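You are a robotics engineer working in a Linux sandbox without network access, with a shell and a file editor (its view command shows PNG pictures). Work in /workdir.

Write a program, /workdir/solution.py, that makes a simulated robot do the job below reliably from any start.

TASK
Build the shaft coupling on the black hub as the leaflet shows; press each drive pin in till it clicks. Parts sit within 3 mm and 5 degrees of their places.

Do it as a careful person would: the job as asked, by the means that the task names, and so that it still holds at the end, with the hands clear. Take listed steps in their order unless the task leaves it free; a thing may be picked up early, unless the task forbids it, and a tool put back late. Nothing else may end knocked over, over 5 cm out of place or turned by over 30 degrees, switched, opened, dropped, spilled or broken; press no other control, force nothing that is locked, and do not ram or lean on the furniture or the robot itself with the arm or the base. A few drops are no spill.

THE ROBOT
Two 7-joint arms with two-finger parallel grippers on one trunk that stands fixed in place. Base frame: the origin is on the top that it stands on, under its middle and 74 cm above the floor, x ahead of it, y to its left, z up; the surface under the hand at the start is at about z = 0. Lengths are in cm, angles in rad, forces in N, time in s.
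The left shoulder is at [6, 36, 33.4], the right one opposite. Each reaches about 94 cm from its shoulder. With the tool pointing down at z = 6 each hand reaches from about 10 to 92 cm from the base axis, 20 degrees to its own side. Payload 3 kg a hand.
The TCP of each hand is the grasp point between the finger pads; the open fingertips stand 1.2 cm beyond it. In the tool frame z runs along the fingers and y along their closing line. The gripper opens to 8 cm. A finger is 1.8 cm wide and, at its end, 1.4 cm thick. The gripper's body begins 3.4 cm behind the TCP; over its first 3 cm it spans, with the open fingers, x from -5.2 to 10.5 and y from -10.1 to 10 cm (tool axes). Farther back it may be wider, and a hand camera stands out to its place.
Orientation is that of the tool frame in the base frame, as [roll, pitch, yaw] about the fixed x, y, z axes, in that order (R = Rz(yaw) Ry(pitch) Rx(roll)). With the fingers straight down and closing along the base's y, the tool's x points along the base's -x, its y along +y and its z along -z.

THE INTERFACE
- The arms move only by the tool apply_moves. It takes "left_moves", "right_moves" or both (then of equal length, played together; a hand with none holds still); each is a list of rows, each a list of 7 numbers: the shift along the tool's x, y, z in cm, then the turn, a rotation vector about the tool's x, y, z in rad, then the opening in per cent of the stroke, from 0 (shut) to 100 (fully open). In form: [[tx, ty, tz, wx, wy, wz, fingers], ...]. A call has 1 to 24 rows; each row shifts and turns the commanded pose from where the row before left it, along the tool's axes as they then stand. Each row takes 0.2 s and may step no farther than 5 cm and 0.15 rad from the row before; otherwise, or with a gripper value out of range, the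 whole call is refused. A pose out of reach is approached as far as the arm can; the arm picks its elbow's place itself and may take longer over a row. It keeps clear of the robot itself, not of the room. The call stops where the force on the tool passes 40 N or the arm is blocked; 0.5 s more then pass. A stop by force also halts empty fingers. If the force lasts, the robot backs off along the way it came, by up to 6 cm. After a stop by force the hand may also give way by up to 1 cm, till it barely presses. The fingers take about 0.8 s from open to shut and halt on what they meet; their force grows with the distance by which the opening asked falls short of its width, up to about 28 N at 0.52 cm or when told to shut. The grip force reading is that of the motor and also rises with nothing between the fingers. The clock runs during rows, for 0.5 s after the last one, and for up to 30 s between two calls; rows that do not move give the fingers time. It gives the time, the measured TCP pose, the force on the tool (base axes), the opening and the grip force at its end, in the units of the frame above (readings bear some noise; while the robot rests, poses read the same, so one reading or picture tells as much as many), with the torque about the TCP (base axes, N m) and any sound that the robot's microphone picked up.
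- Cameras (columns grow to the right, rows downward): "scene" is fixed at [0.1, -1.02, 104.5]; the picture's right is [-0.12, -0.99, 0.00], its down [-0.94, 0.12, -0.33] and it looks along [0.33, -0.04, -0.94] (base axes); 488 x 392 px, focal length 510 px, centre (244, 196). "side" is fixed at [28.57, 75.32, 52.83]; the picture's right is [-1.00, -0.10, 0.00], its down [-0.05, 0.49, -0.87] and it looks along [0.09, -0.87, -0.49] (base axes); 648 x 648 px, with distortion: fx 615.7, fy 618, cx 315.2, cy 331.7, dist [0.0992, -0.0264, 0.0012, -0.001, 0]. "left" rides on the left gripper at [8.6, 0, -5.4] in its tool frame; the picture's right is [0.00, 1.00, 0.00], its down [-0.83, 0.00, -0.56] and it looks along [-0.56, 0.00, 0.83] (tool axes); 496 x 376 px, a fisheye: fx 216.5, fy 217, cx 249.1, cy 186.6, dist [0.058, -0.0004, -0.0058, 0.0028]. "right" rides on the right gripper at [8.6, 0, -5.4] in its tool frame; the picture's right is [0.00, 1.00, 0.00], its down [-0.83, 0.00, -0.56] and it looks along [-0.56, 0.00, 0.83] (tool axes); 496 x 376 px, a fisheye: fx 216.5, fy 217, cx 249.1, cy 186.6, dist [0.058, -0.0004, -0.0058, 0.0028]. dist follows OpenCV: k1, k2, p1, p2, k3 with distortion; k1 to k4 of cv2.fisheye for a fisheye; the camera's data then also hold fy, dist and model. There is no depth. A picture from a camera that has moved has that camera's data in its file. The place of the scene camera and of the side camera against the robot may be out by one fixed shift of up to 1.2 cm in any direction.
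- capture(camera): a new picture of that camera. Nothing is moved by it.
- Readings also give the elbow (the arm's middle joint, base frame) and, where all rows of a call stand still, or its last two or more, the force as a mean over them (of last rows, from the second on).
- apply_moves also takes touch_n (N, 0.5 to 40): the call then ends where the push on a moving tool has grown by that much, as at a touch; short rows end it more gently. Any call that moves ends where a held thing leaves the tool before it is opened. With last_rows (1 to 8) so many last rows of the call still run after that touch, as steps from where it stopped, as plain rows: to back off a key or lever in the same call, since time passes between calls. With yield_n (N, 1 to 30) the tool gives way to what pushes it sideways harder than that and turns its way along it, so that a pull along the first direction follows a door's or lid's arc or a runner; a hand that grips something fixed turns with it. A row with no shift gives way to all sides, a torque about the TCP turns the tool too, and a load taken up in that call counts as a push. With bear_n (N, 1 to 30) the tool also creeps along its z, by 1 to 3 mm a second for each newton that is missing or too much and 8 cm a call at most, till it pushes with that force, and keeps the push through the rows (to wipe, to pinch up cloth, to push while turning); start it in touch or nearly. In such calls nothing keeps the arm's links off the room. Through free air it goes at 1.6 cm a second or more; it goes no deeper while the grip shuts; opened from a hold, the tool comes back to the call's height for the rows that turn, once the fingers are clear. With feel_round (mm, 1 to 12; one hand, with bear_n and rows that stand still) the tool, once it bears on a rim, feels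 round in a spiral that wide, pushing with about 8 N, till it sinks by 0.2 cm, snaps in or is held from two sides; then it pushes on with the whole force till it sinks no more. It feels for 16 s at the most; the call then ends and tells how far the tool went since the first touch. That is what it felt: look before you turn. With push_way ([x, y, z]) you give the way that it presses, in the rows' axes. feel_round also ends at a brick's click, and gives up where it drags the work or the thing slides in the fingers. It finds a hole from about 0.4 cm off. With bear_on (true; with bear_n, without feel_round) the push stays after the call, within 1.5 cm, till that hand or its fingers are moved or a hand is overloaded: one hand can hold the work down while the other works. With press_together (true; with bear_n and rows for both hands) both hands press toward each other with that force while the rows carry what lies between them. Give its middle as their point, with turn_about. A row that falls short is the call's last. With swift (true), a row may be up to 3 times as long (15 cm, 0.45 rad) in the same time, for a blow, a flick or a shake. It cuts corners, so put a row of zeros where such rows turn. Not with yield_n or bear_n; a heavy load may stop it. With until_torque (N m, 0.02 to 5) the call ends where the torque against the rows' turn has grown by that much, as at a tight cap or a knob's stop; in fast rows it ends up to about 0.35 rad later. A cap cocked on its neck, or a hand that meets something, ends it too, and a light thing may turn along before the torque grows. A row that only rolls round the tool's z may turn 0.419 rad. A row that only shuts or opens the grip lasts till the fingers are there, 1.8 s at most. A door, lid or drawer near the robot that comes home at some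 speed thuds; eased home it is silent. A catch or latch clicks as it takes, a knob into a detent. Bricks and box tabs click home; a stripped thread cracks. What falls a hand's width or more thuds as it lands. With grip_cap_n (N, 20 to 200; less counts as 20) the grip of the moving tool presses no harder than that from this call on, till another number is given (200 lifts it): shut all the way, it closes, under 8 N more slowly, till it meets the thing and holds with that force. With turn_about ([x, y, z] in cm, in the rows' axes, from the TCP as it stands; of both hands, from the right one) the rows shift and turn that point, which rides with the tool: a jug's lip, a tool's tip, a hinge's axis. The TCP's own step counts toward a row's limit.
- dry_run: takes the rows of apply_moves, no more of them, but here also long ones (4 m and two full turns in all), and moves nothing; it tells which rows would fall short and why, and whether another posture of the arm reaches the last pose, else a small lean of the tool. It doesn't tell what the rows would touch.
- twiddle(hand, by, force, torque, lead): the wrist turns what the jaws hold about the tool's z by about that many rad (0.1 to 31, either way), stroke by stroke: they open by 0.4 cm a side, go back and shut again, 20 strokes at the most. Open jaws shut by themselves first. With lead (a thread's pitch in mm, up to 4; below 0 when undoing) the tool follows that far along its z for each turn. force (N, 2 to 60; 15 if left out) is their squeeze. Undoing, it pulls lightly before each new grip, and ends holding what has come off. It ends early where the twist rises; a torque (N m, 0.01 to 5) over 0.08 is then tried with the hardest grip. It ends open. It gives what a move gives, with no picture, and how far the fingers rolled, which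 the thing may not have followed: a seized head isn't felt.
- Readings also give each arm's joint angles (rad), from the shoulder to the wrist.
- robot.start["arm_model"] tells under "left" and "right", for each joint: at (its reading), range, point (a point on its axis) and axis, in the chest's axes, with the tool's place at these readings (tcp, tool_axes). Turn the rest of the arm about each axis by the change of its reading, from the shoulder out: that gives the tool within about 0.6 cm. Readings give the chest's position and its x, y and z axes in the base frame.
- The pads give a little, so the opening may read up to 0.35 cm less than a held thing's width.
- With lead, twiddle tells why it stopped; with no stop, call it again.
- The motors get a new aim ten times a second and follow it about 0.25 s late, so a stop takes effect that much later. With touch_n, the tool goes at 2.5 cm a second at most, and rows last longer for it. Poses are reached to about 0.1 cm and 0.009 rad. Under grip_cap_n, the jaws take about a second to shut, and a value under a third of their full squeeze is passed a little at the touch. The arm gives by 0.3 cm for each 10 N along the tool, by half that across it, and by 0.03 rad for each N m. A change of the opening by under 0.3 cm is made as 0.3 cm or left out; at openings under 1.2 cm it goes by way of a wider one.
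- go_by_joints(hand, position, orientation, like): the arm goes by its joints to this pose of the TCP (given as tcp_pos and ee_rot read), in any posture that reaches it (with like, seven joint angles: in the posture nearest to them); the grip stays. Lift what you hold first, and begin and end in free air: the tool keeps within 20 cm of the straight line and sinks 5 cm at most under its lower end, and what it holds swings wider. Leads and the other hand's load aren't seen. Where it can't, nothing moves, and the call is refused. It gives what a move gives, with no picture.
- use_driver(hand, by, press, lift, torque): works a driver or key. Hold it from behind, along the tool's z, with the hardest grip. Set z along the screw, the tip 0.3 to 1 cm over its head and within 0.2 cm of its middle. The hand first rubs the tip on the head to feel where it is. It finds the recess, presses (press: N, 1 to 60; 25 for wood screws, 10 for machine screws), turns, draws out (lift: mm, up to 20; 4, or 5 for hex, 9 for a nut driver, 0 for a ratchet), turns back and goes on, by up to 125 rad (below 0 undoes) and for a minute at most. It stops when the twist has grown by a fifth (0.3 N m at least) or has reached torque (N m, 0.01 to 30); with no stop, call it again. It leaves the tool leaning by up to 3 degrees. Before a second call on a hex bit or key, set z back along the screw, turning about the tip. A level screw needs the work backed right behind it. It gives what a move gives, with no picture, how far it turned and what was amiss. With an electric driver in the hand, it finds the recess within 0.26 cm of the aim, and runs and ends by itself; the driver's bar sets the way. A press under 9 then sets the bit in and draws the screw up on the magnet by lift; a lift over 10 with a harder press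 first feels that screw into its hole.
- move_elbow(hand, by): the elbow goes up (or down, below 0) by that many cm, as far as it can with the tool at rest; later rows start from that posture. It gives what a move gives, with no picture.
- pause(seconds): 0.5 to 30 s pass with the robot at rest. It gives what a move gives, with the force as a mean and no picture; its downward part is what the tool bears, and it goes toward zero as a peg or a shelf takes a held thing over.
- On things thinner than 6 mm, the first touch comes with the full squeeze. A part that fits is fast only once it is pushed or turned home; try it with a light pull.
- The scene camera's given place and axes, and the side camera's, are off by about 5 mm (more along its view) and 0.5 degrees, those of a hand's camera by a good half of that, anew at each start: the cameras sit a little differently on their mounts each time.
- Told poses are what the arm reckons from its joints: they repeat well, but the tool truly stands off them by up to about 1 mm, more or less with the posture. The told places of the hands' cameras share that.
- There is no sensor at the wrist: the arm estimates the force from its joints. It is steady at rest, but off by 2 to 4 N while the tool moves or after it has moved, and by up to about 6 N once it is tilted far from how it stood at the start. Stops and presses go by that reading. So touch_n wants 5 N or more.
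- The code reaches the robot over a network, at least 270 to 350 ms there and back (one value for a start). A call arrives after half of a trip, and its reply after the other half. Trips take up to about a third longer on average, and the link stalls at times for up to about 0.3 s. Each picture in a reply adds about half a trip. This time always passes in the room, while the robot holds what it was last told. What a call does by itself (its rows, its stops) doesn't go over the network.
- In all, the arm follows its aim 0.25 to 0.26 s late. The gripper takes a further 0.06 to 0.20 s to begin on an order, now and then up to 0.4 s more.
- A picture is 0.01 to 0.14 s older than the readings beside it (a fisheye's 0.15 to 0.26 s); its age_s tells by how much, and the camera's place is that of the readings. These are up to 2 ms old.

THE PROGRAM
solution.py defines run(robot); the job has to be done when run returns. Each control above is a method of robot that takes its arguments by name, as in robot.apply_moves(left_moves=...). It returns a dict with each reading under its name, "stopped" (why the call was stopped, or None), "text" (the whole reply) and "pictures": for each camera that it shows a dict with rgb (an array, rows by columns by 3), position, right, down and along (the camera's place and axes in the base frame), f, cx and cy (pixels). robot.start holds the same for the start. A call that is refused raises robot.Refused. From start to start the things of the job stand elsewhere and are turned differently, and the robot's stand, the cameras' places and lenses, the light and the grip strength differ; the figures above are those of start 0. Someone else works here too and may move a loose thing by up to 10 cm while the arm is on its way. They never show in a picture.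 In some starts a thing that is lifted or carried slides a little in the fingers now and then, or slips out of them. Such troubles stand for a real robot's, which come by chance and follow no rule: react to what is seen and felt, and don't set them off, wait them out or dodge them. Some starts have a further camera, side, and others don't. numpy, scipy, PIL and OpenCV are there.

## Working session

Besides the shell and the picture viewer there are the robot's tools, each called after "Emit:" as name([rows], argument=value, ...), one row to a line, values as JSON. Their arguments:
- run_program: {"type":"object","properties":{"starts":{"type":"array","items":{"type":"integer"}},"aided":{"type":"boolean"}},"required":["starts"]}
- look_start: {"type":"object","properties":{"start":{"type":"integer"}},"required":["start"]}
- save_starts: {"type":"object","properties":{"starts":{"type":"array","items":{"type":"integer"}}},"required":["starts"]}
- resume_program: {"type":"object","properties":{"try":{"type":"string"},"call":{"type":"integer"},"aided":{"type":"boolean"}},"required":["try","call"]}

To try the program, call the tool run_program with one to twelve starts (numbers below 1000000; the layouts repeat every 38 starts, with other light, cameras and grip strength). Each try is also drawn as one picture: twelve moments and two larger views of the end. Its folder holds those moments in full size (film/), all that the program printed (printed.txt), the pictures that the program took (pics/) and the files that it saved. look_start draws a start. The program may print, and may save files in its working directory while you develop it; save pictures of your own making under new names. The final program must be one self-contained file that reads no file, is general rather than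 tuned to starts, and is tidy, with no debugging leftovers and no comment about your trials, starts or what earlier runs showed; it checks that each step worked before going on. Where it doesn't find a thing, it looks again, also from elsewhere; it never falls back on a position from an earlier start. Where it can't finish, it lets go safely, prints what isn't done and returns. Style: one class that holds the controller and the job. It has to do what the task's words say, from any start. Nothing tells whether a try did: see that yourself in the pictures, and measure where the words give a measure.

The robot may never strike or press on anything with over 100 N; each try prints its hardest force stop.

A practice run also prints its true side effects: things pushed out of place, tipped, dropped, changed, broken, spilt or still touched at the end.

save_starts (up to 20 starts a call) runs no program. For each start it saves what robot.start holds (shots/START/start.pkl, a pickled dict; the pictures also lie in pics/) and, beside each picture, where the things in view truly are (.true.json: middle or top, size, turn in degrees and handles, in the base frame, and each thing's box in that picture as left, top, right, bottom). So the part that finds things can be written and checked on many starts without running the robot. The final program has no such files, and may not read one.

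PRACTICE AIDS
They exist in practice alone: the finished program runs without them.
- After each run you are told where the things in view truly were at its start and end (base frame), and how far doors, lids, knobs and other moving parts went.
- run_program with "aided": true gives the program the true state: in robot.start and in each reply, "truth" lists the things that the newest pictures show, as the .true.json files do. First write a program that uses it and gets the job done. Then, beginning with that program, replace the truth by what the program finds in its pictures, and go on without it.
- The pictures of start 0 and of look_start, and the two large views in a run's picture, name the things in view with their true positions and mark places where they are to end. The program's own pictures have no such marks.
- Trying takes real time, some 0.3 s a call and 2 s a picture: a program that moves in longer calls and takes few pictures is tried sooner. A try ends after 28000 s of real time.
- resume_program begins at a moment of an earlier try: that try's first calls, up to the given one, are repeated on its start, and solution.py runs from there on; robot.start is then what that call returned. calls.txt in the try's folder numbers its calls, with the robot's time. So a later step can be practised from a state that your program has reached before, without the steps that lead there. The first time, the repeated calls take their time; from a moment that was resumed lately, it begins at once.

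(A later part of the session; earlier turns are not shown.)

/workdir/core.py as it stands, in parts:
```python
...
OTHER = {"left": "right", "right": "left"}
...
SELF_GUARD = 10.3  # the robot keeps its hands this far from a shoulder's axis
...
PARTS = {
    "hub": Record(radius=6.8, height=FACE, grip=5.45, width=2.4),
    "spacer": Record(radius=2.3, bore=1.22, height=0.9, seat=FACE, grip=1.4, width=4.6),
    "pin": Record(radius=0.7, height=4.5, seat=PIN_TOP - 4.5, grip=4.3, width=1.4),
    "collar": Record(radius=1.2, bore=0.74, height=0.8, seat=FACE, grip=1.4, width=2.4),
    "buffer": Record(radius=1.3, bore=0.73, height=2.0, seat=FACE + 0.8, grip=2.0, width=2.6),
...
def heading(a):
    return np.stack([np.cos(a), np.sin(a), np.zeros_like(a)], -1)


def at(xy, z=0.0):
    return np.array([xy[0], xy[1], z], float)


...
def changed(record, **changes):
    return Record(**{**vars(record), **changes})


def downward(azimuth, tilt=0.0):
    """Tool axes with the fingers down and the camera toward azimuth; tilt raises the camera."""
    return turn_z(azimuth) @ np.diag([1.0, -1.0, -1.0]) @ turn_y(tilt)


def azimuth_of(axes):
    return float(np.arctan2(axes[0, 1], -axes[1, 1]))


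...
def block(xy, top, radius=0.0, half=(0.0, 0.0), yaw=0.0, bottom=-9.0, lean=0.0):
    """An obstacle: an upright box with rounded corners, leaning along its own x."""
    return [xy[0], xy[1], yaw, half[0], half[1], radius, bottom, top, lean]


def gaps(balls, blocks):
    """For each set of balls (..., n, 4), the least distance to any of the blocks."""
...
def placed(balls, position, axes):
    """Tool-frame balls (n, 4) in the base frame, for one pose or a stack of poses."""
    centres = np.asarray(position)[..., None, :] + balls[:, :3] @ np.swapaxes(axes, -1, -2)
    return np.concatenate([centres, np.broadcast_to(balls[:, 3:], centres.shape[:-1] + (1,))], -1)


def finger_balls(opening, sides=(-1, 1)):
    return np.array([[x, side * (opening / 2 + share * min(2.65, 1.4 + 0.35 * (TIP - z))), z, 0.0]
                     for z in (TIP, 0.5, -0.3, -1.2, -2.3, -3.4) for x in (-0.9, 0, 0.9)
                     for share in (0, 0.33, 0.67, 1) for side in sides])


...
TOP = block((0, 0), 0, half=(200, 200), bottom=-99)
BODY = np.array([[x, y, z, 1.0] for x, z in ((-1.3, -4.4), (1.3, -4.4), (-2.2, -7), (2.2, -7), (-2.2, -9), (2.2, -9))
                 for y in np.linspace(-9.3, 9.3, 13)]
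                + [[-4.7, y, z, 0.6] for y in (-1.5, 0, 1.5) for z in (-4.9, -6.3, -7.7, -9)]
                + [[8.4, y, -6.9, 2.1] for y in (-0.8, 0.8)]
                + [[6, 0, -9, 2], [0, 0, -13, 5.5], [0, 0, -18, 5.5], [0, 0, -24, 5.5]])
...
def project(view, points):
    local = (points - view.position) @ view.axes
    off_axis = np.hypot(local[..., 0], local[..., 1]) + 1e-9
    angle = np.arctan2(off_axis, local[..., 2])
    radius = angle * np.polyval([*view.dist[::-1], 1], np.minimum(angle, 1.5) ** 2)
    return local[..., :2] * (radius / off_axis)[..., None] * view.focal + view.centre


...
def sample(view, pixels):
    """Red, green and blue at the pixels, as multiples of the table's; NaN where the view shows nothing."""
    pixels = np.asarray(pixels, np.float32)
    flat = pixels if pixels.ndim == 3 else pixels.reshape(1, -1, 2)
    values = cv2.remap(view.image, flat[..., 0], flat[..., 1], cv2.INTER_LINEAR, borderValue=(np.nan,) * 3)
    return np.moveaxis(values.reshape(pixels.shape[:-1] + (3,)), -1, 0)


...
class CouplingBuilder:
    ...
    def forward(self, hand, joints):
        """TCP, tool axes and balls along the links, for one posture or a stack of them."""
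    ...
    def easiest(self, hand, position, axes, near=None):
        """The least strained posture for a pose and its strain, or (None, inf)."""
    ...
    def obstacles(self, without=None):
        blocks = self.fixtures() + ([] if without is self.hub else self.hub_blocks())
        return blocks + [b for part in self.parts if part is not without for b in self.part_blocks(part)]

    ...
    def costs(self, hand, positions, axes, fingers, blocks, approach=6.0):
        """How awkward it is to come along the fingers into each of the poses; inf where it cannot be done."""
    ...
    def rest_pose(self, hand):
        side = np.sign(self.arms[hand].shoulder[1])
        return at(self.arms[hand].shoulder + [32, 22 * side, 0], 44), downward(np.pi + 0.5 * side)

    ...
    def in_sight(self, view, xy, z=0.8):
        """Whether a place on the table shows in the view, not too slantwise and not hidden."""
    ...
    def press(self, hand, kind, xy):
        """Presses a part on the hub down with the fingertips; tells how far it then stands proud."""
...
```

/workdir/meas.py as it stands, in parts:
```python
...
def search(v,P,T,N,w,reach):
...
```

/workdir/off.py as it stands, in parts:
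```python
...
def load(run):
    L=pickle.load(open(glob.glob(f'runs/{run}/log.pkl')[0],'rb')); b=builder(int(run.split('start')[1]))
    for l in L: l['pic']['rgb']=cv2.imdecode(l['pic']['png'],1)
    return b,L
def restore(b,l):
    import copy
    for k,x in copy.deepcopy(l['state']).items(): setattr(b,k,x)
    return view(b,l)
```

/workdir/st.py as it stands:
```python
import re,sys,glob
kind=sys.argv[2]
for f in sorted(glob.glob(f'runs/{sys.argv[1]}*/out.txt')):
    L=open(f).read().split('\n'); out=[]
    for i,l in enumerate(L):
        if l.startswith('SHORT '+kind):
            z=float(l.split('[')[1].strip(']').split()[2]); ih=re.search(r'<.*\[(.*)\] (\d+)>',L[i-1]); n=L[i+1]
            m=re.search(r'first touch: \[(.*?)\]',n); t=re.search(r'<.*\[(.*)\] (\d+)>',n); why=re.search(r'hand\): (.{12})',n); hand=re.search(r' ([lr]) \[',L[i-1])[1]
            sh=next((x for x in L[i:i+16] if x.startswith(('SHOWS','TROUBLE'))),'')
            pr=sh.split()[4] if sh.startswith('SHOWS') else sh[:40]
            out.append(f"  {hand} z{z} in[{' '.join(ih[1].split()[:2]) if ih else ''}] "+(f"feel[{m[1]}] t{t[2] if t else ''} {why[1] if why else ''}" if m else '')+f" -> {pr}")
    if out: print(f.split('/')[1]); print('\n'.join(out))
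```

```bash
cd /workdir; cat > tr.sh <<'E'
#!/bin/bash
# tr.sh run pattern occurrence before after : log lines around a match
n=$(grep -n "$2" runs/$1/out.txt | sed -n ${3:-1}p | cut -d: -f1)
sed -n $((n-${4:-10})),$((n+${5:-0}))p runs/$1/out.txt | sed -e 's/stopped in row \([0-9]*\) ([a-z ]*): the force on the tool changed[^<]*/TOUCH@\1 /' -e 's#persist/##; s#fit/##; s#/move##; s#look_at_hub/look_at#hub#; s#travel/follow#go#; s#set_fingers#f#; s#, #,#g; s/hardest press[^:]*: [0-9]* N//; s/the [a-z]* tool went since the first touch//; s/stopped in row . ([a-z]* hand): it sank[^<]*/SANK /' | grep -v PIC | cut -c1-${6:-170}
E
chmod +x tr.sh; ./tr.sh 018_start1 "has not got hold" 1 9; ./tr.sh 018_start1 "has not got hold" 2 9;  ./tr.sh 018_start19 "collar slipped" 1 6;  ./tr.sh 018_start19 "collar does not go" 1 16; ./tr.sh 018_start19 "falls short" 1 6 2 420
```

```text
664 1404.6 pick/grip/lower r [37.85,4.09,2.49] F [-1.7,1.6,0.0] w 4.1 0.1  
665 1405.9 pick/grip/lower r [37.86,4.08,2.05] F [-0.9,1.1,-0.6] w 4.1 0.0  
666 1407.3 pick/grip/close_on/f r [37.86,4.07,2.05] F [-0.8,1.2,-0.5] w 2.7 0.1  
667 1409.3 pick/grip/close_on/f r [37.86,4.07,2.06] F [-1.1,1.2,-0.5] w 1.87 28.8  stopped in row 2 (right hand): the held thing left the tool; the commanded pose is now 
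668 1411.2 pick/grip/close_on r [37.86,4.07,2.06] F [-1.1,1.2,-0.5] w 1.87 27.4  
669 pick/grip/close_on/holds PAUSE 3.64 0.0 1.87 28.5
670 pick/grip/close_on/holds PAUSE 3.64 0.1 1.87 28.1
671 pick/grip/close_on/holds PAUSE 3.64 0.1 1.87 27.8
672 1417.4 pick/grip/close_on/release/f r [37.86,4.07,2.06] F [-1.1,1.2,-0.4] w 3.56 0.1  
TROUBLE the right hand has not got hold of the buffer
694 1454.9 seat/f r [15.89,9.92,10.67] F [-0.2,0.2,-0.4] w 3.83 0.0  
695 1456.7 seat/lower r [15.94,9.86,8.46] F [-0.8,0.8,-1.3] w 3.83 0.1  
696 1458.1 seat/lower r [15.92,9.84,7.96] F [-0.7,0.3,0.1] w 3.83 0.1  
697 1459.6 seat/close_on/f r [15.92,9.84,7.97] F [-0.7,0.2,0.1] w 2.74 0.0  
698 1461.0 seat/close_on/f r [15.92,9.83,7.96] F [-0.7,0.2,0.2] w 2.12 0.0  
699 seat/close_on/holds PAUSE 3.64 0.1 2.12 0.1
700 seat/close_on/holds PAUSE 3.64 0.0 2.12 0.1
701 seat/close_on/holds PAUSE 3.64 0.0 2.12 0.1
702 1467.3 seat/close_on/release/f r [15.93,9.84,7.96] F [-0.7,0.2,0.1] w 3.64 0.1  
TROUBLE the right hand has not got hold of the buffer
376 849.0 pick/grip/lower l [55.87,27.76,1.48] F [-0.7,-0.8,-0.3] w 3.89 0.0  
377 850.7 pick/grip/close_on/f l [55.87,27.76,1.49] F [-0.6,-0.7,0.0] w 2.3 22.1  
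378 852.3 pick/withdraw l [55.81,27.81,10.59] F [-1.7,0.3,-1.5] w 0.0 17.4  stopped in row 4 (left hand): the held thing left the tool; the commanded pose is now the meas
379 pick/withdraw/take_reply/holds PAUSE 0.0 18.0 1.96 0.0
380 pick/withdraw/take_reply/holds PAUSE 0.0 17.6 1.96 0.0
381 pick/withdraw/take_reply/holds PAUSE 0.0 17.0 1.96 0.0
TROUBLE the collar slipped out of the left hand
451 1012.8 seat/thread/lower r [16.1,-1.77,8.8] F [0.7,-1.6,1.3] w 2.3 22.1  <collar [0.13 0.   1.  ] 0>
452 1016.2 seat/thread/lower r [16.12,-1.62,7.91] F [1.2,-2.2,0.1] w 2.3 21.7  TOUCH@13 <collar [0.08 0.03 1.01] 20>
SHORT collar False [0.01 0.15 2.68]
453 1033.5 seat/thread r [15.87,-1.9,7.6] F [6.3,-12.9,15.1] w 2.28 21.9 : [-0.22,-0.23,-0.29]  <collar [ 0.16 -0.01  0.9 ] 24>
454 1036.0 seat/release/f r [15.89,-1.97,7.61] F [0.8,-2.0,0.1] w 2.97 0.1  
455 1037.2 seat/press/withdraw r [15.66,-1.63,10.24] F [-0.5,-0.5,-2.9] w 2.97 0.1  
456 1038.4 seat/press/f r [15.67,-1.61,10.27] F [0.0,0.8,-2.7] w 1.98 0.1  
457 1040.3 seat/press/lower r [15.8,-1.6,8.66] F [0.4,-0.6,-2.1] w 1.98 0.0  TOUCH@5 
PRESS collar False 2.86
458 1041.3 seat/press/withdraw r [15.81,-1.64,10.47] F [3.1,-2.4,-1.5] w 1.98 0.0  
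SHOWS collar 4 False 2.86 [([-0.02,-0.14,6.7],22)]
459 1042.9 seat/f r [15.82,-1.62,10.48] F [3.3,-2.5,-1.8] w 3.56 0.0  
460 1044.8 seat/lower r [16.08,-1.8,8.55] F [1.0,-1.1,-1.3] w 3.56 0.0  
461 1046.2 seat/lower r [16.1,-1.83,8.02] F [-0.3,-1.8,-1.6] w 3.56 0.1  
462 1047.8 seat/close_on/f r [16.12,-1.87,8.03] F [2.6,-4.3,-2.4] w 2.25 21.6  
463 1048.9 seat/withdraw r [16.15,-1.81,9.85] F [1.2,0.0,-0.9] w 2.25 22.2  <collar [-0.03 -0.04  1.25] 21>
TROUBLE the collar does not go home
     m buffer 2 [ 27.79 -37.29] 0.0 rise 0.08 fit 0.78 ('err',[0.09,-0.09])
684 1509.4 pick/grip/lower l [27.76,-37.28,2.54] F [-1.1,-2.6,-0.9] w 4.09 0.1  
685 1510.7 pick/grip/lower l [27.73,-37.25,2.01] F [-0.3,-2.0,-1.4] w 4.09 0.1  
686 1512.1 pick/grip/close_on/f l [27.73,-37.25,2.02] F [-0.4,-2.0,-1.4] w 2.81 0.0  
687 1513.5 pick/grip/close_on/f l [27.72,-37.25,2.01] F [-0.4,-2.0,-1.3] w 2.32 5.2  
688 1514.9 pick/withdraw l [27.72,-37.25,7.66] F [-0.7,-0.6,-2.2] w 2.32 5.3 left hand out of reach,approached as far as the arm can: row 3 (row 3: the arm would meet the other arm; short by 0.7 cm and 0.0 rad)  <buffer [-0.05  0.02  0.96] 0>
TROUBLE the left arm falls short of its goal
689 1516.9 clear_hands/withdraw l [27.76,-37.24,9.16] F [0.8,-0.9,-1.1] w 2.32 5.2 left hand out of reach,approached as far as the arm can: row 2 (row 2: the arm would meet the other arm; short by 1.4 cm and 0.0 rad)  <buffer [-0.04  0.06  0.96] 0>
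TROUBLE the left arm falls short of its goal
```

```bash
cd /workdir; cat > t2.py <<'E'
import re,glob,numpy as np,collections
np.set_printoptions(precision=3,suppress=True)
R=collections.defaultdict(list)
for f in sorted(glob.glob('runs/018*/out.txt')):
    L=open(f).read().split('\n')
    pos=lambda l:np.array(eval(re.search(r' [lr] (\[.*?\])',l)[1]))
    for i,l in enumerate(L):
        if l.startswith('SHORT'):
            k=l.split()[1]; e=np.array(l.split('[')[1].strip(']').split(),float); home=pos(L[i-1])-e
            j=i-1
            while 'thread' in L[j-1]: j-=1
            m=re.search(r'first touch: \[(.*?)\]',L[i+1]); fe=eval(m[1]) if m else [np.nan]*3
            R[k].append([*(pos(L[j-1])-home)[:2],*(pos(L[j])-home)[:2],*(pos(L[j+1])-home)[:2],*(pos(L[i+1])-home)[:2],*fe[:2],e[2]])
for k,r in R.items():
    r=np.array(r); n=lambda a:np.hypot(a[:,0],a[:,1]); fe=np.isfinite(r[:,8])
    print(k,len(r),'felt',fe.sum(),'after go',n(r[:,0:2]).mean().round(3),'fast',n(r[:,2:4]).mean().round(3),'slow',n(r[:,4:6]).mean().round(3),'fast-slow',n(r[:,2:4]-r[:,4:6]).mean().round(3))
    print('   felt: fast err',n(r[fe,2:4]).mean().round(3),'end-home',np.sort(n(r[fe,6:8])).round(2), 'free: fast err',n(r[~fe,2:4]).mean().round(3))
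E
python3 t2.py 2>/dev/null; python3 st.py 018 collar | grep -v "z-\?0\.[01]"
```

```text
spacer 8 felt 3 after go 0.048 fast 0.043 slow 0.06 fast-slow 0.043
   felt: fast err 0.045 end-home [0.18 0.2  0.22] free: fast err 0.042
pin 46 felt 35 after go 0.043 fast 0.039 slow 0.054 fast-slow 0.056
   felt: fast err 0.042 end-home [0.02 0.03 0.04 0.04 0.05 0.05 0.05 0.06 0.07 0.07 0.07 0.07 0.08 0.09
 0.09 0.1  0.1  0.1  0.11 0.12 0.13 0.14 0.14 0.14 0.15 0.16 0.17 0.2
 0.22 0.24 0.28 0.31 0.39 0.4  0.42] free: fast err 0.027
collar 32 felt 13 after go 0.043 fast 0.038 slow 0.054 fast-slow 0.048
   felt: fast err 0.037 end-home [0.1  0.13 0.16 0.17 0.18 0.19 0.19 0.2  0.27 0.29 0.3  0.32 0.33] free: fast err 0.038
buffer 25 felt 24 after go 0.043 fast 0.036 slow 0.048 fast-slow 0.056
   felt: fast err 0.034 end-home [0.03 0.04 0.05 0.06 0.08 0.08 0.08 0.08 0.09 0.09 0.09 0.11 0.11 0.12
 0.13 0.13 0.13 0.14 0.15 0.16 0.21 0.23 0.29 0.46] free: fast err 0.071
cover 2 felt 1 after go 0.07 fast 0.048 slow 0.036 fast-slow 0.062
   felt: fast err 0.041 end-home [0.19] free: fast err 0.054
018_start1
  r z2.92 in[0.15 -0.06] feel[0.2, -0.08, -2.9] t0 it sank and  -> 0.07
  r z2.88 in[-0.14 -0.02] feel[0.03, -0.14, -2.89] t0 it sank and  -> 0.07
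  l z2.98 in[-0.18 -0.] feel[-0.26, 0.06, -2.98] t0 it sank and  -> 0.07
018_start11
  r z2.04 in[-0.11 -0.] feel[0.08, -0.35, -0.16] t0 it sank and  -> 0.03
018_start13
  r z2.86 in[0.05 0.03] feel[0.22, -0.1, 0.01] t0 it sank and  -> 0.03
  r z2.78 in[-0.04 -0.03] feel[0.09, -0.13, 0.0] t0 it sank and  -> 0.03
018_start14
  r z2.84 in[-0.09 -0.02] feel[-0.06, -0.05, -2.86] t0 it sank and  -> 0.03
  r z2.66 in[-0.04 -0.04] feel[0.01, -0.07, -2.13] t0 it sank and  -> 0.05
018_start18
  r z2.87 in[-0.05 0.06] feel[0.1, -0.04, -2.82] t0 it sank and  -> 0.05
018_start19
  r z3.11 in[0.13 0.04] feel[-0.27, 0.03, -3.04] t1 it sank and  -> 0.04
  r z2.91 in[0.05 -0.01] feel[-0.08, 0.1, -0.42] t20  -> 0.05
  r z2.68 in[0.08 0.03] feel[-0.22, -0.23, -0.29] t24  -> 2.86
  r z3.01 in[0.07 -0.06] feel[-0.09, -0.09, -2.92] t0 it sank and  -> 0.03
```

```bash
cd /workdir; cat > t2.py <<'E'
from off import *
import re
R=collections.defaultdict(list)
for f in sorted(glob.glob('runs/01[78]*/out.txt')):
    run=f.split('/')[1]; b,LL=load(run)
    L=open(f).read().split('\n')
    pos=lambda l:np.array(eval(re.search(r' [lr] (\[.*?\])',l)[1]))
    for i,l in enumerate(L):
        if l.startswith('SHORT'):
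            k=l.split()[1]; e=np.array(l.split('[')[1].strip(']').split(),float); home=pos(L[i-1])-e; n=int(L[i-1].split()[0])
            v=[x for x in LL if x['n']<n][-1]; ax=v['pose'][1]
            end=pos(L[i+1]) if 'thread' in L[i+1] else pos(L[i-1]); felt='first touch' in L[i+1]
            j=i
            while 'release' not in L[j] and j<i+4: j+=1
            if 'release' not in L[j]: continue
            d=ax.T@(pos(L[j])-home)
            R[k,v['hand'],run[:3]].append([d[0],d[1],felt,int(run.split('start')[1])])
for k,r in sorted(R.items()):
    r=np.array(r); fe=r[:,2]>0; print(k,len(r),fe.sum(),'felt mean',r[fe,:2].mean(0),'sd',r[fe,:2].std(0))
for h in OTHER:
    print(h,[(int(r[3]),round(r[0],2),round(r[1],2)) for r in R['collar',h,'018']+R['collar',h,'017'] if r[2]])
E
python3 t2.py 2>/dev/null | sed 's/np.float64//g; s/[()]//g'
```

```text
'buffer', 'left', '017' 24 16 felt mean [-0.11   0.032] sd [0.13  0.109]
'buffer', 'left', '018' 15 14 felt mean [-0.016 -0.036] sd [0.069 0.07 ]
'buffer', 'right', '017' 12 5 felt mean [-0.024  0.003] sd [0.082 0.089]
'buffer', 'right', '018' 9 9 felt mean [-0.064  0.006] sd [0.154 0.154]
'collar', 'left', '017' 11 1 felt mean [ 0.086 -0.051] sd [0. 0.]
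'collar', 'left', '018' 9 1 felt mean [ 0.083 -0.182] sd [0. 0.]
'collar', 'right', '017' 25 11 felt mean [-0.085 -0.081] sd [0.17  0.221]
'collar', 'right', '018' 23 12 felt mean [-0.065 -0.098] sd [0.189 0.077]
'cover', 'left', '018' 2 1 felt mean [ 0.029 -0.191] sd [0. 0.]
'pin', 'left', '017' 16 15 felt mean [-0.341  0.021] sd [0.16  0.149]
'pin', 'left', '018' 24 16 felt mean [-0.075 -0.062] sd [0.157 0.111]
'pin', 'right', '017' 20 19 felt mean [-0.081 -0.046] sd [0.106 0.138]
'pin', 'right', '018' 22 19 felt mean [-0.095  0.015] sd [0.108 0.119]
'spacer', 'left', '017' 1 0 felt mean [nan nan] sd [nan nan]
'spacer', 'right', '017' 5 2 felt mean [-0.048  0.006] sd [0.032 0.136]
'spacer', 'right', '018' 8 3 felt mean [0.123 0.012] sd [0.074 0.134]
left [1, 0.08, -0.18, 4, 0.09, -0.05]
right [1, -0.3, -0.06, 1, 0.08, -0.17, 11, 0.19, -0.27, 13, -0.29, -0.14, 13, 0.13, -0.13, 14, 0.02, -0.08, 14, 0.07, -0.11, 18, 0.18, -0.06, 19, -0.3, 0.01, 19, -0.11, -0.13, 19, -0.29, 0.03, 19, -0.16, -0.07, 3, 0.21, -0.13, 3, -0.08, 0.05, 3, -0.16, 0.17, 3, -0.22, -0.54, 6, -0.34, -0.47, 7, -0.03, 0.09, 7, 0.11, 0.1, 7, -0.27, 0.08, 9, -0.11, -0.07, 9, -0.19, -0.15, 9, 0.16, -0.02]
```

```bash
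cd /workdir; cat > t2.py <<'E'
from off import *
ims=[]
for run,kind in (('018_start2','pin'),('018_start27','pin'),('018_start5','spacer'),('018_start13','collar')):
    b,L=load(run); V=[restore(b,l) for l in L if l['who'].startswith('survey/sweep')]; restore(b,L[-1])
    P=[p for p in b.parts if p.kind==kind]; print(run,[(p.xy.round(2),round(p.yaw,2),round(p.fit,2),round(p.range)) for p in P],np.round(b.rack[0][:5],2))
    p=P[0]; near=sorted(L,key=lambda l:np.linalg.norm(l['pic']['position']-at(p.xy))+100*(not b.in_sight(restore(b,l),p.xy)))[:1]; 
    v=restore(b,near[0]); print(v.position); restore(b,L[-1])
    cell=.06; x,y=np.meshgrid(np.arange(p.xy[0]+12,p.xy[0]-12,-cell)[:400],np.arange(p.xy[1]+12,p.xy[1]-12,-cell)[:400],indexing='ij'); G=np.dstack([x,y,0*x+.7])
    im=np.clip(np.nan_to_num(np.moveaxis(sample(v,project(v,G)),0,-1))*[80,98,83],0,255).astype(np.uint8)[...,::-1].copy()
    for k in b.obstacles():
        g=gaps(np.c_[G.reshape(-1,3),np.zeros(x.size)][:,None],[k]).reshape(x.shape)
        cs,_=cv2.findContours((g<0).astype(np.uint8),cv2.RETR_LIST,cv2.CHAIN_APPROX_NONE); cv2.drawContours(im,cs,-1,(255,0,255),1)
    ims.append(im)
cv2.imwrite('v/a.png',np.hstack(ims))
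E
python3 t2.py | sed 's/np.float64//g'; grep -n "SHOWS\|TROUBLE" runs/018_start14/out.txt | tail -3; tail -75 runs/018_start14/out.txt | grep -E "close_on|release|  m " | cut -c1-150;  ./tr.sh 018_start13 "falls short" 1 5 0 330; ./tr.sh 018_start13 "falls short" 2 4 0 330
```

```text
018_start2 [(array([40.6 , 11.54]), (4.4), (0.57), 21)] [35.01 12.98  3.14  4.23  6.59]
[43.391  5.015 11.887]
018_start27 [(array([35.08, 25.58]), (4.45), (0.89), 43)] [29.98 28.17  0.    4.15  6.46]
[24.174 27.094 14.988]
018_start5 [(array([20.63, 35.59]), (0.0), (0.91), 42)] [30.03 33.12  3.14  4.21  6.49]
[23.27 12.8  19.4 ]
018_start13 [(array([12.28, 24.75]), (0.0), (0.74), 19)] [29.83 28.05 -0.01  4.13  6.47]
[19.066 25.472 18.171]
318:SHOWS pin 5 True 0.0 []
346:SHOWS collar 0 False 0.03 [([0.11, -0.17, 4.2], 0)]
373:SHOWS collar 1 False 0.05 [([0.14, -0.03, 4.2], 0)]
386 875.5 persist/fit/set_aside/pick/grip/close_on/set_fingers/move r [52.15, -1.15, 1.48] F [-2.6, -1.9, -0.3] w 2.32 22.4 
393 888.9 persist/fit/set_aside/put_down/release/set_fingers/move r [40.0, 0.02, 1.39] F [-3.3, -1.4, 1.1] w 3.38 0.1 
     m collar 1 [40.16  0.26] -0.0 rise -0.0 fit 0.84 ('err', [0.06, 0.26])
     m collar 2 [40.16  0.13] -0.0 rise -0.17 fit 0.79 ('err', [0.06, 0.13])
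402 906.5 persist/fit/set_aside/pick/grip/close_on/set_fingers/move l [40.12, 0.11, 1.45] F [-0.4, -0.6, 0.3] w 2.32 22.3 
409 919.3 persist/fit/set_aside/put_down/release/set_fingers/move l [40.02, -0.02, 1.45] F [1.0, -0.7, 0.1] w 3.38 0.0 
     m collar 1 [40.16  0.16] 0.0 rise -0.0 fit 0.82 ('err', [0.06, 0.26])
     m collar 2 [4.016e+01 4.000e-02] -0.0 rise -0.16 fit 0.74 ('err', [0.06, 0.14])
417 931.5 persist/fit/set_aside/pick/grip/close_on/set_fingers/move l [40.17, 0.07, 1.47] F [0.7, -1.0, 0.8] w 2.32 22.1 
424 944.2 persist/fit/set_aside/put_down/release/set_fingers/move l [39.98, -0.03, 1.44] F [1.0, -0.6, 0.7] w 3.38 0.0 
     m collar 1 [40.16  0.14] -0.0 rise -0.0 fit 0.82 ('err', [0.06, 0.24])
     m collar 2 [ 4.015e+01 -1.000e-02] -0.0 rise -0.2 fit 0.7 ('err', [0.05, 0.09])
432 956.3 persist/fit/set_aside/pick/grip/close_on/set_fingers/move l [40.17, 0.03, 1.45] F [0.0, -1.6, -0.2] w 2.32 22.0 
439 969.2 persist/fit/set_aside/put_down/release/set_fingers/move l [39.96, -0.03, 1.44] F [0.3, -1.8, 0.4] w 3.38 0.0 
239 573.1 set_aside/put_down/go l [45.9,-21.99,6.48] F [2.8,0.7,-0.8] w 1.25 36.2 [0.8 1.2 0.1 0.9 0.4 1.5 0.7]  
240 576.0 set_aside/put_down/lower l [43.06,-21.99,2.6] F [0.6,0.1,1.0] w 1.25 36.1  
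241 578.3 set_aside/put_down/lower l [42.28,-21.97,1.63] F [0.9,0.0,0.3] w 1.25 36.1  
242 580.0 set_aside/put_down/release/f l [42.29,-21.96,1.63] F [0.8,0.0,0.8] w 2.44 0.1  
243 581.8 set_aside/put_down/withdraw l [48.43,-21.92,9.71] F [-1.0,0.5,1.1] w 2.44 0.0 left hand out of reach,approached as far as the arm can: row 5 (row 5: the arm is stretched; short by 1.0 cm and 0.0 rad)  
TROUBLE the left arm falls short of its goal
242 580.0 set_aside/put_down/release/f l [42.29,-21.96,1.63] F [0.8,0.0,0.8] w 2.44 0.1  
243 581.8 set_aside/put_down/withdraw l [48.43,-21.92,9.71] F [-1.0,0.5,1.1] w 2.44 0.0 left hand out of reach,approached as far as the arm can: row 5 (row 5: the arm is stretched; short by 1.0 cm and 0.0 rad)  
TROUBLE the left arm falls short of its goal
244 583.0 clear_hands/withdraw l [48.53,-21.8,9.92] F [-0.6,0.4,0.5] w 2.44 0.1 left hand out of reach,approached as far as the arm can: row 1 (row 1: the arm is stretched; short by 0.8 cm and 0.0 rad)  
TROUBLE the left arm falls short of its goal
```

View /workdir/v/a.png

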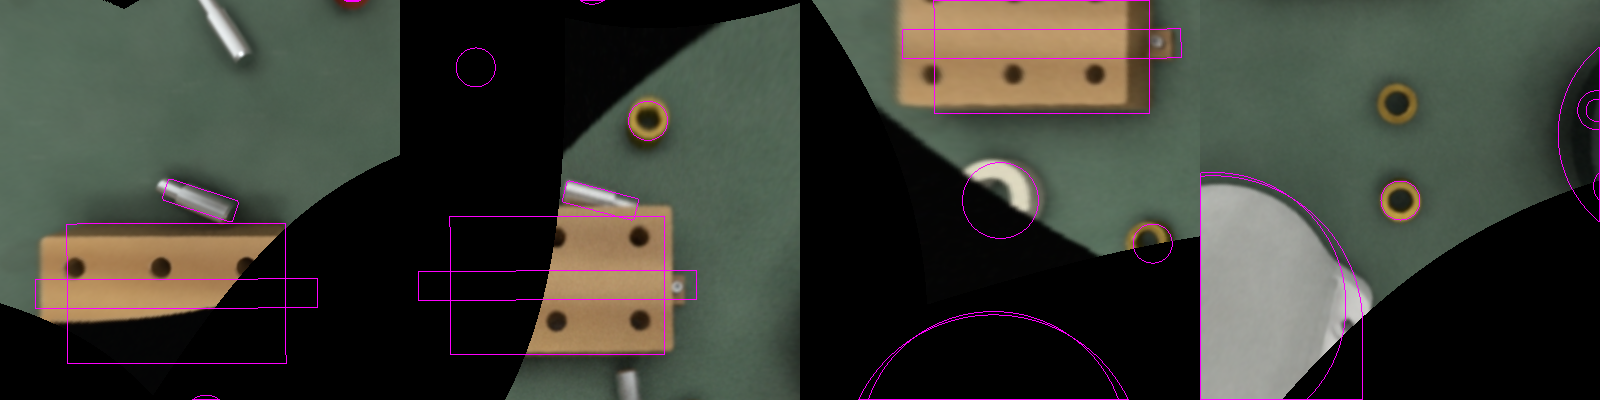

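```bash
cd /workdir; cat > t2.py <<'E'
from off import *
import core
for run,kind in (('018_start5','spacer'),('018_start13','collar')):
    b,L=load(run); restore(b,L[-1]); p=[p for p in b.parts if p.kind==kind][0]; sh=PARTS[kind]
    for a in b.arms.values(): print(a.bad_poses and len(a.bad_poses)); a.bad_poses=[]
    az=np.arange(72)*np.pi/36
    for hand in ('left',):
      for tilt in np.arange(-.7,1.11,.1):
        w=sh.width; lowest = gaps(placed(np.r_[BODY, finger_balls(w)], np.zeros(3), downward(0.0, tilt)), [TOP]); h=max(.17-lowest,sh.grip)
        row=[]
        for slide in (0,-.55*np.sign(tilt)):
            P=at(p.xy,h)+slide*heading(az); A=downward(az,tilt)
            c=b.costs(hand,P,A,finger_balls(w+.7),b.obstacles(p))
            way=[P-k*A[:,:,2] for k in (0,4)]
            g=np.min([gaps(placed(BODY,x,A),[block(b.arms[hand].shoulder,42,SELF_GUARD)]) for x in way],0); o=np.min([gaps(placed(BODY,x,A),b.obstacles(p)) for x in way],0)
            ik=np.array([b.easiest(hand,P[k],A[k])[0] is not None and (lambda q:q[2]**2+.5*q[4]**2<1.5)(b.easiest(hand,P[k],A[k])[0]) for k in range(72)])
            m=np.where(ik,np.minimum(g,o),-9); k=m.argmax()
            row.append((int(np.isfinite(c).sum()),round(np.degrees(az[k])),g[k].round(2),o[k].round(2)))
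        print(run,hand,round(tilt,2),h.round(2) if hasattr(h,'round') else h,row)
E
python3 t2.py | sed 's/np.float64//g'; grep -n "13.. .*close_on\|collar" runs/018_start13/out.txt | tail -8 | cut -c1-150
```

```text
[]
[]
018_start5 left -0.7 2.4 [(0, 35, (2.3), (-0.63)), (0, 40, (2.03), (-0.42))]
018_start5 left -0.6 1.67 [(0, 345, (2.37), (-1.48)), (0, 0, (3.18), (-1.48))]
018_start5 left -0.5 1.65 [(0, 0, (1.97), (-0.42)), (0, 0, (2.51), (-0.42))]
018_start5 left -0.4 1.63 [(0, 0, (1.32), (0.61)), (0, 0, (1.87), (0.61))]
018_start5 left -0.3 1.58 [(0, 0, (0.7), (1.59)), (0, 0, (1.25), (1.59))]
018_start5 left -0.2 1.52 [(0, 0, (0.11), (2.41)), (0, 0, (0.66), (2.52))]
018_start5 left -0.1 1.45 [(0, 0, (-0.45), (1.85)), (0, 0, (0.1), (2.4))]
018_start5 left -0.0 1.4 [(0, 0, (-1.16), (1.14)), (0, 0, (-0.61), (1.69))]
018_start5 left 0.1 1.45 [(0, 0, (-3.95), (-1.65)), (0, 0, (-4.5), (-2.2))]
018_start5 left 0.2 1.52 [(0, 0, (-6.72), (-4.42)), (0, 0, (-7.27), (-4.97))]
018_start5 left 0.3 1.58 [(0, 0, (-9.43), (-7.13)), (0, 0, (-9.98), (-7.68))]
018_start5 left 0.4 1.63 [(0, 0, (-12.05), (-9.75)), (0, 0, (-12.59), (-10.29))]
018_start5 left 0.5 1.65 [(0, 0, (-14.52), (-12.22)), (0, 0, (-15.02), (-12.72))]
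018_start5 left 0.6 1.67 [(0, 175, (-0.82), (0.46)), (0, 180, (-0.25), (0.46))]
018_start5 left 0.7 1.67 [(0, 230, (-0.16), (-0.16)), (0, 230, (0.38), (0.13))]
018_start5 left 0.8 1.65 [(0, 230, (0.24), (-0.37)), (0, 230, (0.78), (0.05))]
018_start5 left 0.9 1.62 [(0, 235, (-0.22), (0.08)), (0, 235, (0.31), (0.34))]
018_start5 left 1.0 2.08 [(0, 235, (0.13), (0.01)), (0, 235, (0.66), (0.36))]
018_start5 left 1.1 2.74 [(0, 235, (0.45), (-0.09)), (0, 235, (0.98), (0.31))]
[]
[]
018_start13 left -0.7 2.4 [(0, 300, (1.54), (-2.44)), (0, 315, (1.77), (-0.52))]
018_start13 left -0.6 1.67 [(0, 0, (-3.36), (-1.06)), (0, 0, (-2.83), (-0.53))]
018_start13 left -0.5 1.65 [(0, 0, (-3.79), (-1.49)), (0, 0, (-3.26), (-0.96))]
018_start13 left -0.4 1.63 [(0, 0, (-4.23), (-1.93)), (0, 0, (-3.69), (-1.39))]
018_start13 left -0.3 1.58 [(0, 0, (-4.75), (-2.45)), (0, 0, (-4.22), (-1.92))]
018_start13 left -0.2 1.52 [(0, 0, (-5.45), (-3.15)), (0, 0, (-4.93), (-2.63))]
018_start13 left -0.1 1.45 [(0, 0, (-6.12), (-3.82)), (0, 0, (-5.61), (-3.31))]
018_start13 left -0.0 1.4 [(0, 0, (-6.77), (-4.47)), (0, 0, (-6.27), (-3.97))]
018_start13 left 0.1 1.45 [(0, 0, (-7.89), (-5.59)), (0, 0, (-8.33), (-6.03))]
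018_start13 left 0.2 1.52 [(0, 0, (-8.82), (-6.52)), (0, 0, (-9.11), (-6.81))]
018_start13 left 0.3 1.58 [(0, 0, (-9.33), (-7.03)), (0, 0, (-9.34), (-7.04))]
018_start13 left 0.4 1.63 [(0, 0, (-9.36), (-7.06)), (0, 0, (-9.34), (-7.08))]
018_start13 left 0.5 1.65 [(0, 0, (-9.36), (-7.06)), (0, 0, (-9.3), (-7.45))]
018_start13 left 0.6 1.67 [(0, 0, (-9.3), (-7.41)), (0, 0, (-9.36), (-7.73))]
018_start13 left 0.7 1.67 [(0, 120, (-1.48), (0.4)), (0, 120, (-0.93), (0.34))]
018_start13 left 0.8 1.65 [(0, 125, (-0.48), (-0.31)), (0, 130, (0.01), (-0.2))]
018_start13 left 0.9 1.62 [(0, 145, (0.32), (-0.93)), (0, 135, (1.01), (-0.76))]
018_start13 left 1.0 2.08 [(0, 155, (1.11), (-0.85)), (0, 135, (2.07), (-1.03))]
018_start13 left 1.1 2.74 [(0, 155, (2.05), (-0.85)), (0, 150, (2.71), (-0.91))]
536:TROUBLE no hand can get at the collar
537:TROUBLE no hand can get at the collar
538:TROUBLE no hand can get at the collar
539:TROUBLE no hand can get at the collar
540:TROUBLE no hand can get at the collar
541:TROUBLE no hand can get at the collar
542:TROUBLE no hand can get at the collar
543:TROUBLE no hand can get at the collar
```

```bash
cd /workdir; ./tr.sh 018_start19 "falls short" 1 11 0 150 | head -5; cat > t2.py <<'E'
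from off import *
b,L=load('018_start19'); l=[l for l in L if l['n']<688][-1]; restore(b,l)
ax=l['pose'][1]; print('az',azimuth_of(ax))
qr=b.easiest('right',*b.rest_pose('right'))[0]; pr,ar,lr=b.forward('right',qr); print('right links',lr[:,:3].round(1).tolist(),pr)
for z in (2,7.0,10.5):
    p=np.array([27.72,-37.25,z]); q=b.easiest('left',p,ax)[0]; _,_,lk=b.forward('left',q); B=placed(BODY,p,ax)
    print(z,q.round(2),'links',lk[-2:,:3].round(1).tolist(),'gap',gaps(lk,b.arms['right'].resting),gaps(B,b.arms['right'].resting),'r body',(np.hypot(B[:,0]-6,B[:,1]+36)-B[:,3]).min())
E
python3 t2.py; grep -h "out of reach" runs/01[3-8]*/out.txt | grep -o "\[[-0-9., ]*\] F\|(row [0-9]*: [^;]*;" | paste - - | sed 's/row [0-9]*: //' | awk '!s[$0]++' | head -30
```

```text
681 1504.1 pick/go/follow/follow/follow/follow l [27.87,-37.03,7.55] F [-1.4,0.2,0.4] w 1.91 0.0  
   REFUSED pick/go/follow/follow/follow/follow left [ 27.9 -37.2   7.5] [ 0.99  1.08  0.47  1.13 -0.49  1.03 -3.23] it found no way there; nothing mov
682 1505.9 pick/go/follow/follow/follow/follow l [27.9,-37.27,7.46] F [1.1,0.3,-1.0] w 1.91 0.0  
     m buffer 1 [ 27.77 -37.24] 0.0 rise 0.0 fit 0.97 ('err',[0.07,-0.04])
     m buffer 2 [ 27.79 -37.29] 0.0 rise 0.08 fit 0.78 ('err',[0.09,-0.09])
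az -1.571
right links [[2.1, -33.5, 49.0], [-1.8, -31.1, 64.7], [6.3, -36.6, 64.7], [14.4, -42.1, 64.7], [22.6, -47.6, 64.7], [30.7, -53.1, 64.7]] [ 38.01 -57.99  44.  ]
2 [ 1.02  1.19  0.44  1.08 -0.5   0.97 -3.23] links [[25.2, -19.6, 26.6], [26.9, -28.5, 22.7]] gap 0.7043921573794023 2.6604539637515536 r body 11.404625906978902
7.0 [ 1.    1.09  0.46  1.13 -0.48  1.02 -3.23] links [[25.2, -19.5, 31.1], [26.9, -28.5, 27.7]] gap 0.7043921573793916 2.6604539637515536 r body 11.404625906978902
10.5 [ 0.98  1.03  0.48  1.15 -0.47  1.07 -3.23] links [[25.2, -19.3, 34.2], [26.9, -28.5, 31.2]] gap 0.7043921573793952 -0.4665303113331518 r body 11.404625906978902
[22.02, 31.33, 17.23] F	(the arm would meet the robot's body;
[17.95, 36.08, 5.84] F	(the arm would meet the robot's body;
[15.51, 19.35, 7.09] F	(the arm would meet the other arm;
[15.52, 19.35, 7.14] F	(the arm would meet the other arm;
[22.7, -15.67, 23.34] F	(the arm would meet the other arm;
[48.43, -21.92, 9.71] F	(the arm is stretched;
[48.53, -21.8, 9.92] F	(the arm is stretched;
[27.72, -37.25, 7.66] F	(the arm would meet the other arm;
[27.76, -37.24, 9.16] F	(the arm would meet the other arm;
[27.74, -37.25, 9.16] F	(the arm would meet the other arm;
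[27.74, -37.24, 9.15] F	(the arm would meet the other arm;
```

```bash
cd /workdir; cat > racks.py <<'E'
from off import *
import json
out={}; ims=[]
for n in range(38):
    s=pickle.load(open(f'shots/{n}/start.pkl','rb')); best=None
    for cam in ('scene','side'):
        if cam not in s['pictures']: continue
        p=s['pictures'][cam]
        x,y=np.meshgrid(np.arange(42,22,-.25),np.arange(48,0,-.25),indexing='ij'); P=np.dstack([x,y,0*x+2])-p['position']
        l=P@np.array([p['right'],p['down'],p['along']]).T
        u=(l[...,0]/l[...,2]*p['f']+p['cx']).astype(np.float32); v=(l[...,1]/l[...,2]*p['f']+p['cy']).astype(np.float32)
        im=cv2.remap(p['rgb'],u,v,cv2.INTER_LINEAR).astype(float)
        w=(im[...,0]>1.15*im[...,1])&(im[...,1]>1.2*im[...,2])&(im[...,0]>70)
        for cx in (30,35):
            for cy in (13,18,23,28,33):
                sc=w[(abs(x-cx)<4)&(abs(y-cy)<6.3)].mean()
                if best is None or sc>best[0]: best=(sc,cx,cy)
    T={}
    for cam in s['pictures']:
        J=json.load(open(f'shots/{n}/pics/000_{cam}.true.json')); J=J if isinstance(J,list) else J['things']
        for t in J: T[tuple(t['centre'])]=t
    out[n]=(best[1:],list(T.values())); print(n,np.round(best,2),len(T),end='; ')
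pickle.dump(out,open('layouts.pkl','wb'))
E
python3 racks.py; grep -l "" shots/0/pics/*.true.json; python3 -c "
import json; print(json.load(open('/workdir/shots/0/pics/000_scene.true.json')).__class__)"
```

```text
0 [ 0.97 35.   13.  ] 16; 1 [ 0.95 30.   33.  ] 16; 2 [ 0.98 35.   13.  ] 16; 3 [ 0.97 35.   23.  ] 16; 4 [ 0.96 35.   23.  ] 16; 5 [ 0.95 30.   33.  ] 16; 6 [ 0.99 35.   23.  ] 16; 7 [ 0.97 35.   23.  ] 16; 8 [ 0.98 35.   33.  ] 16; 9 [ 0.92 35.   23.  ] 16; 10 [ 0.98 35.   23.  ] 16; 11 [ 0.97 30.   23.  ] 16; 12 [ 0.96 35.   33.  ] 16; 13 [ 0.96 30.   28.  ] 16; 14 [ 0.97 35.   18.  ] 16; 15 [ 0.99 35.   23.  ] 16; 16 [ 0.94 35.   18.  ] 16; 17 [ 0.93 35.   23.  ] 16; 18 [ 0.98 35.   23.  ] 16; 19 [ 0.98 30.   18.  ] 16; 20 [ 0.99 35.   13.  ] 16; 21 [ 0.97 35.   23.  ] 16; 22 [ 0.98 35.   33.  ] 16; 23 [ 0.92 30.   28.  ] 16; 24 [ 0.96 35.   33.  ] 16; 25 [ 0.93 35.   13.  ] 16; 26 [ 0.92 35.   13.  ] 16; 27 [ 0.96 30.   28.  ] 16; 28 [ 0.39 30.   23.  ] 16; 29 [ 0.98 35.   23.  ] 16; 30 [ 0.98 35.   23.  ] 16; 31 [ 0.97 30.   18.  ] 16; 32 [ 0.96 35.   23.  ] 16; 33 [ 0.98 35.   23.  ] 16; 34 [ 0.94 35.   33.  ] 16; 35 [ 1. 30. 18.] 16; 36 [ 0.98 35.   33.  ] 16; 37 [ 0.96 35.   23.  ] 16; shots/0/pics/000_left.true.json
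shots/0/pics/000_right.true.json
shots/0/pics/000_scene.true.json
shots/0/pics/000_side.true.json
<class 'dict'>
```

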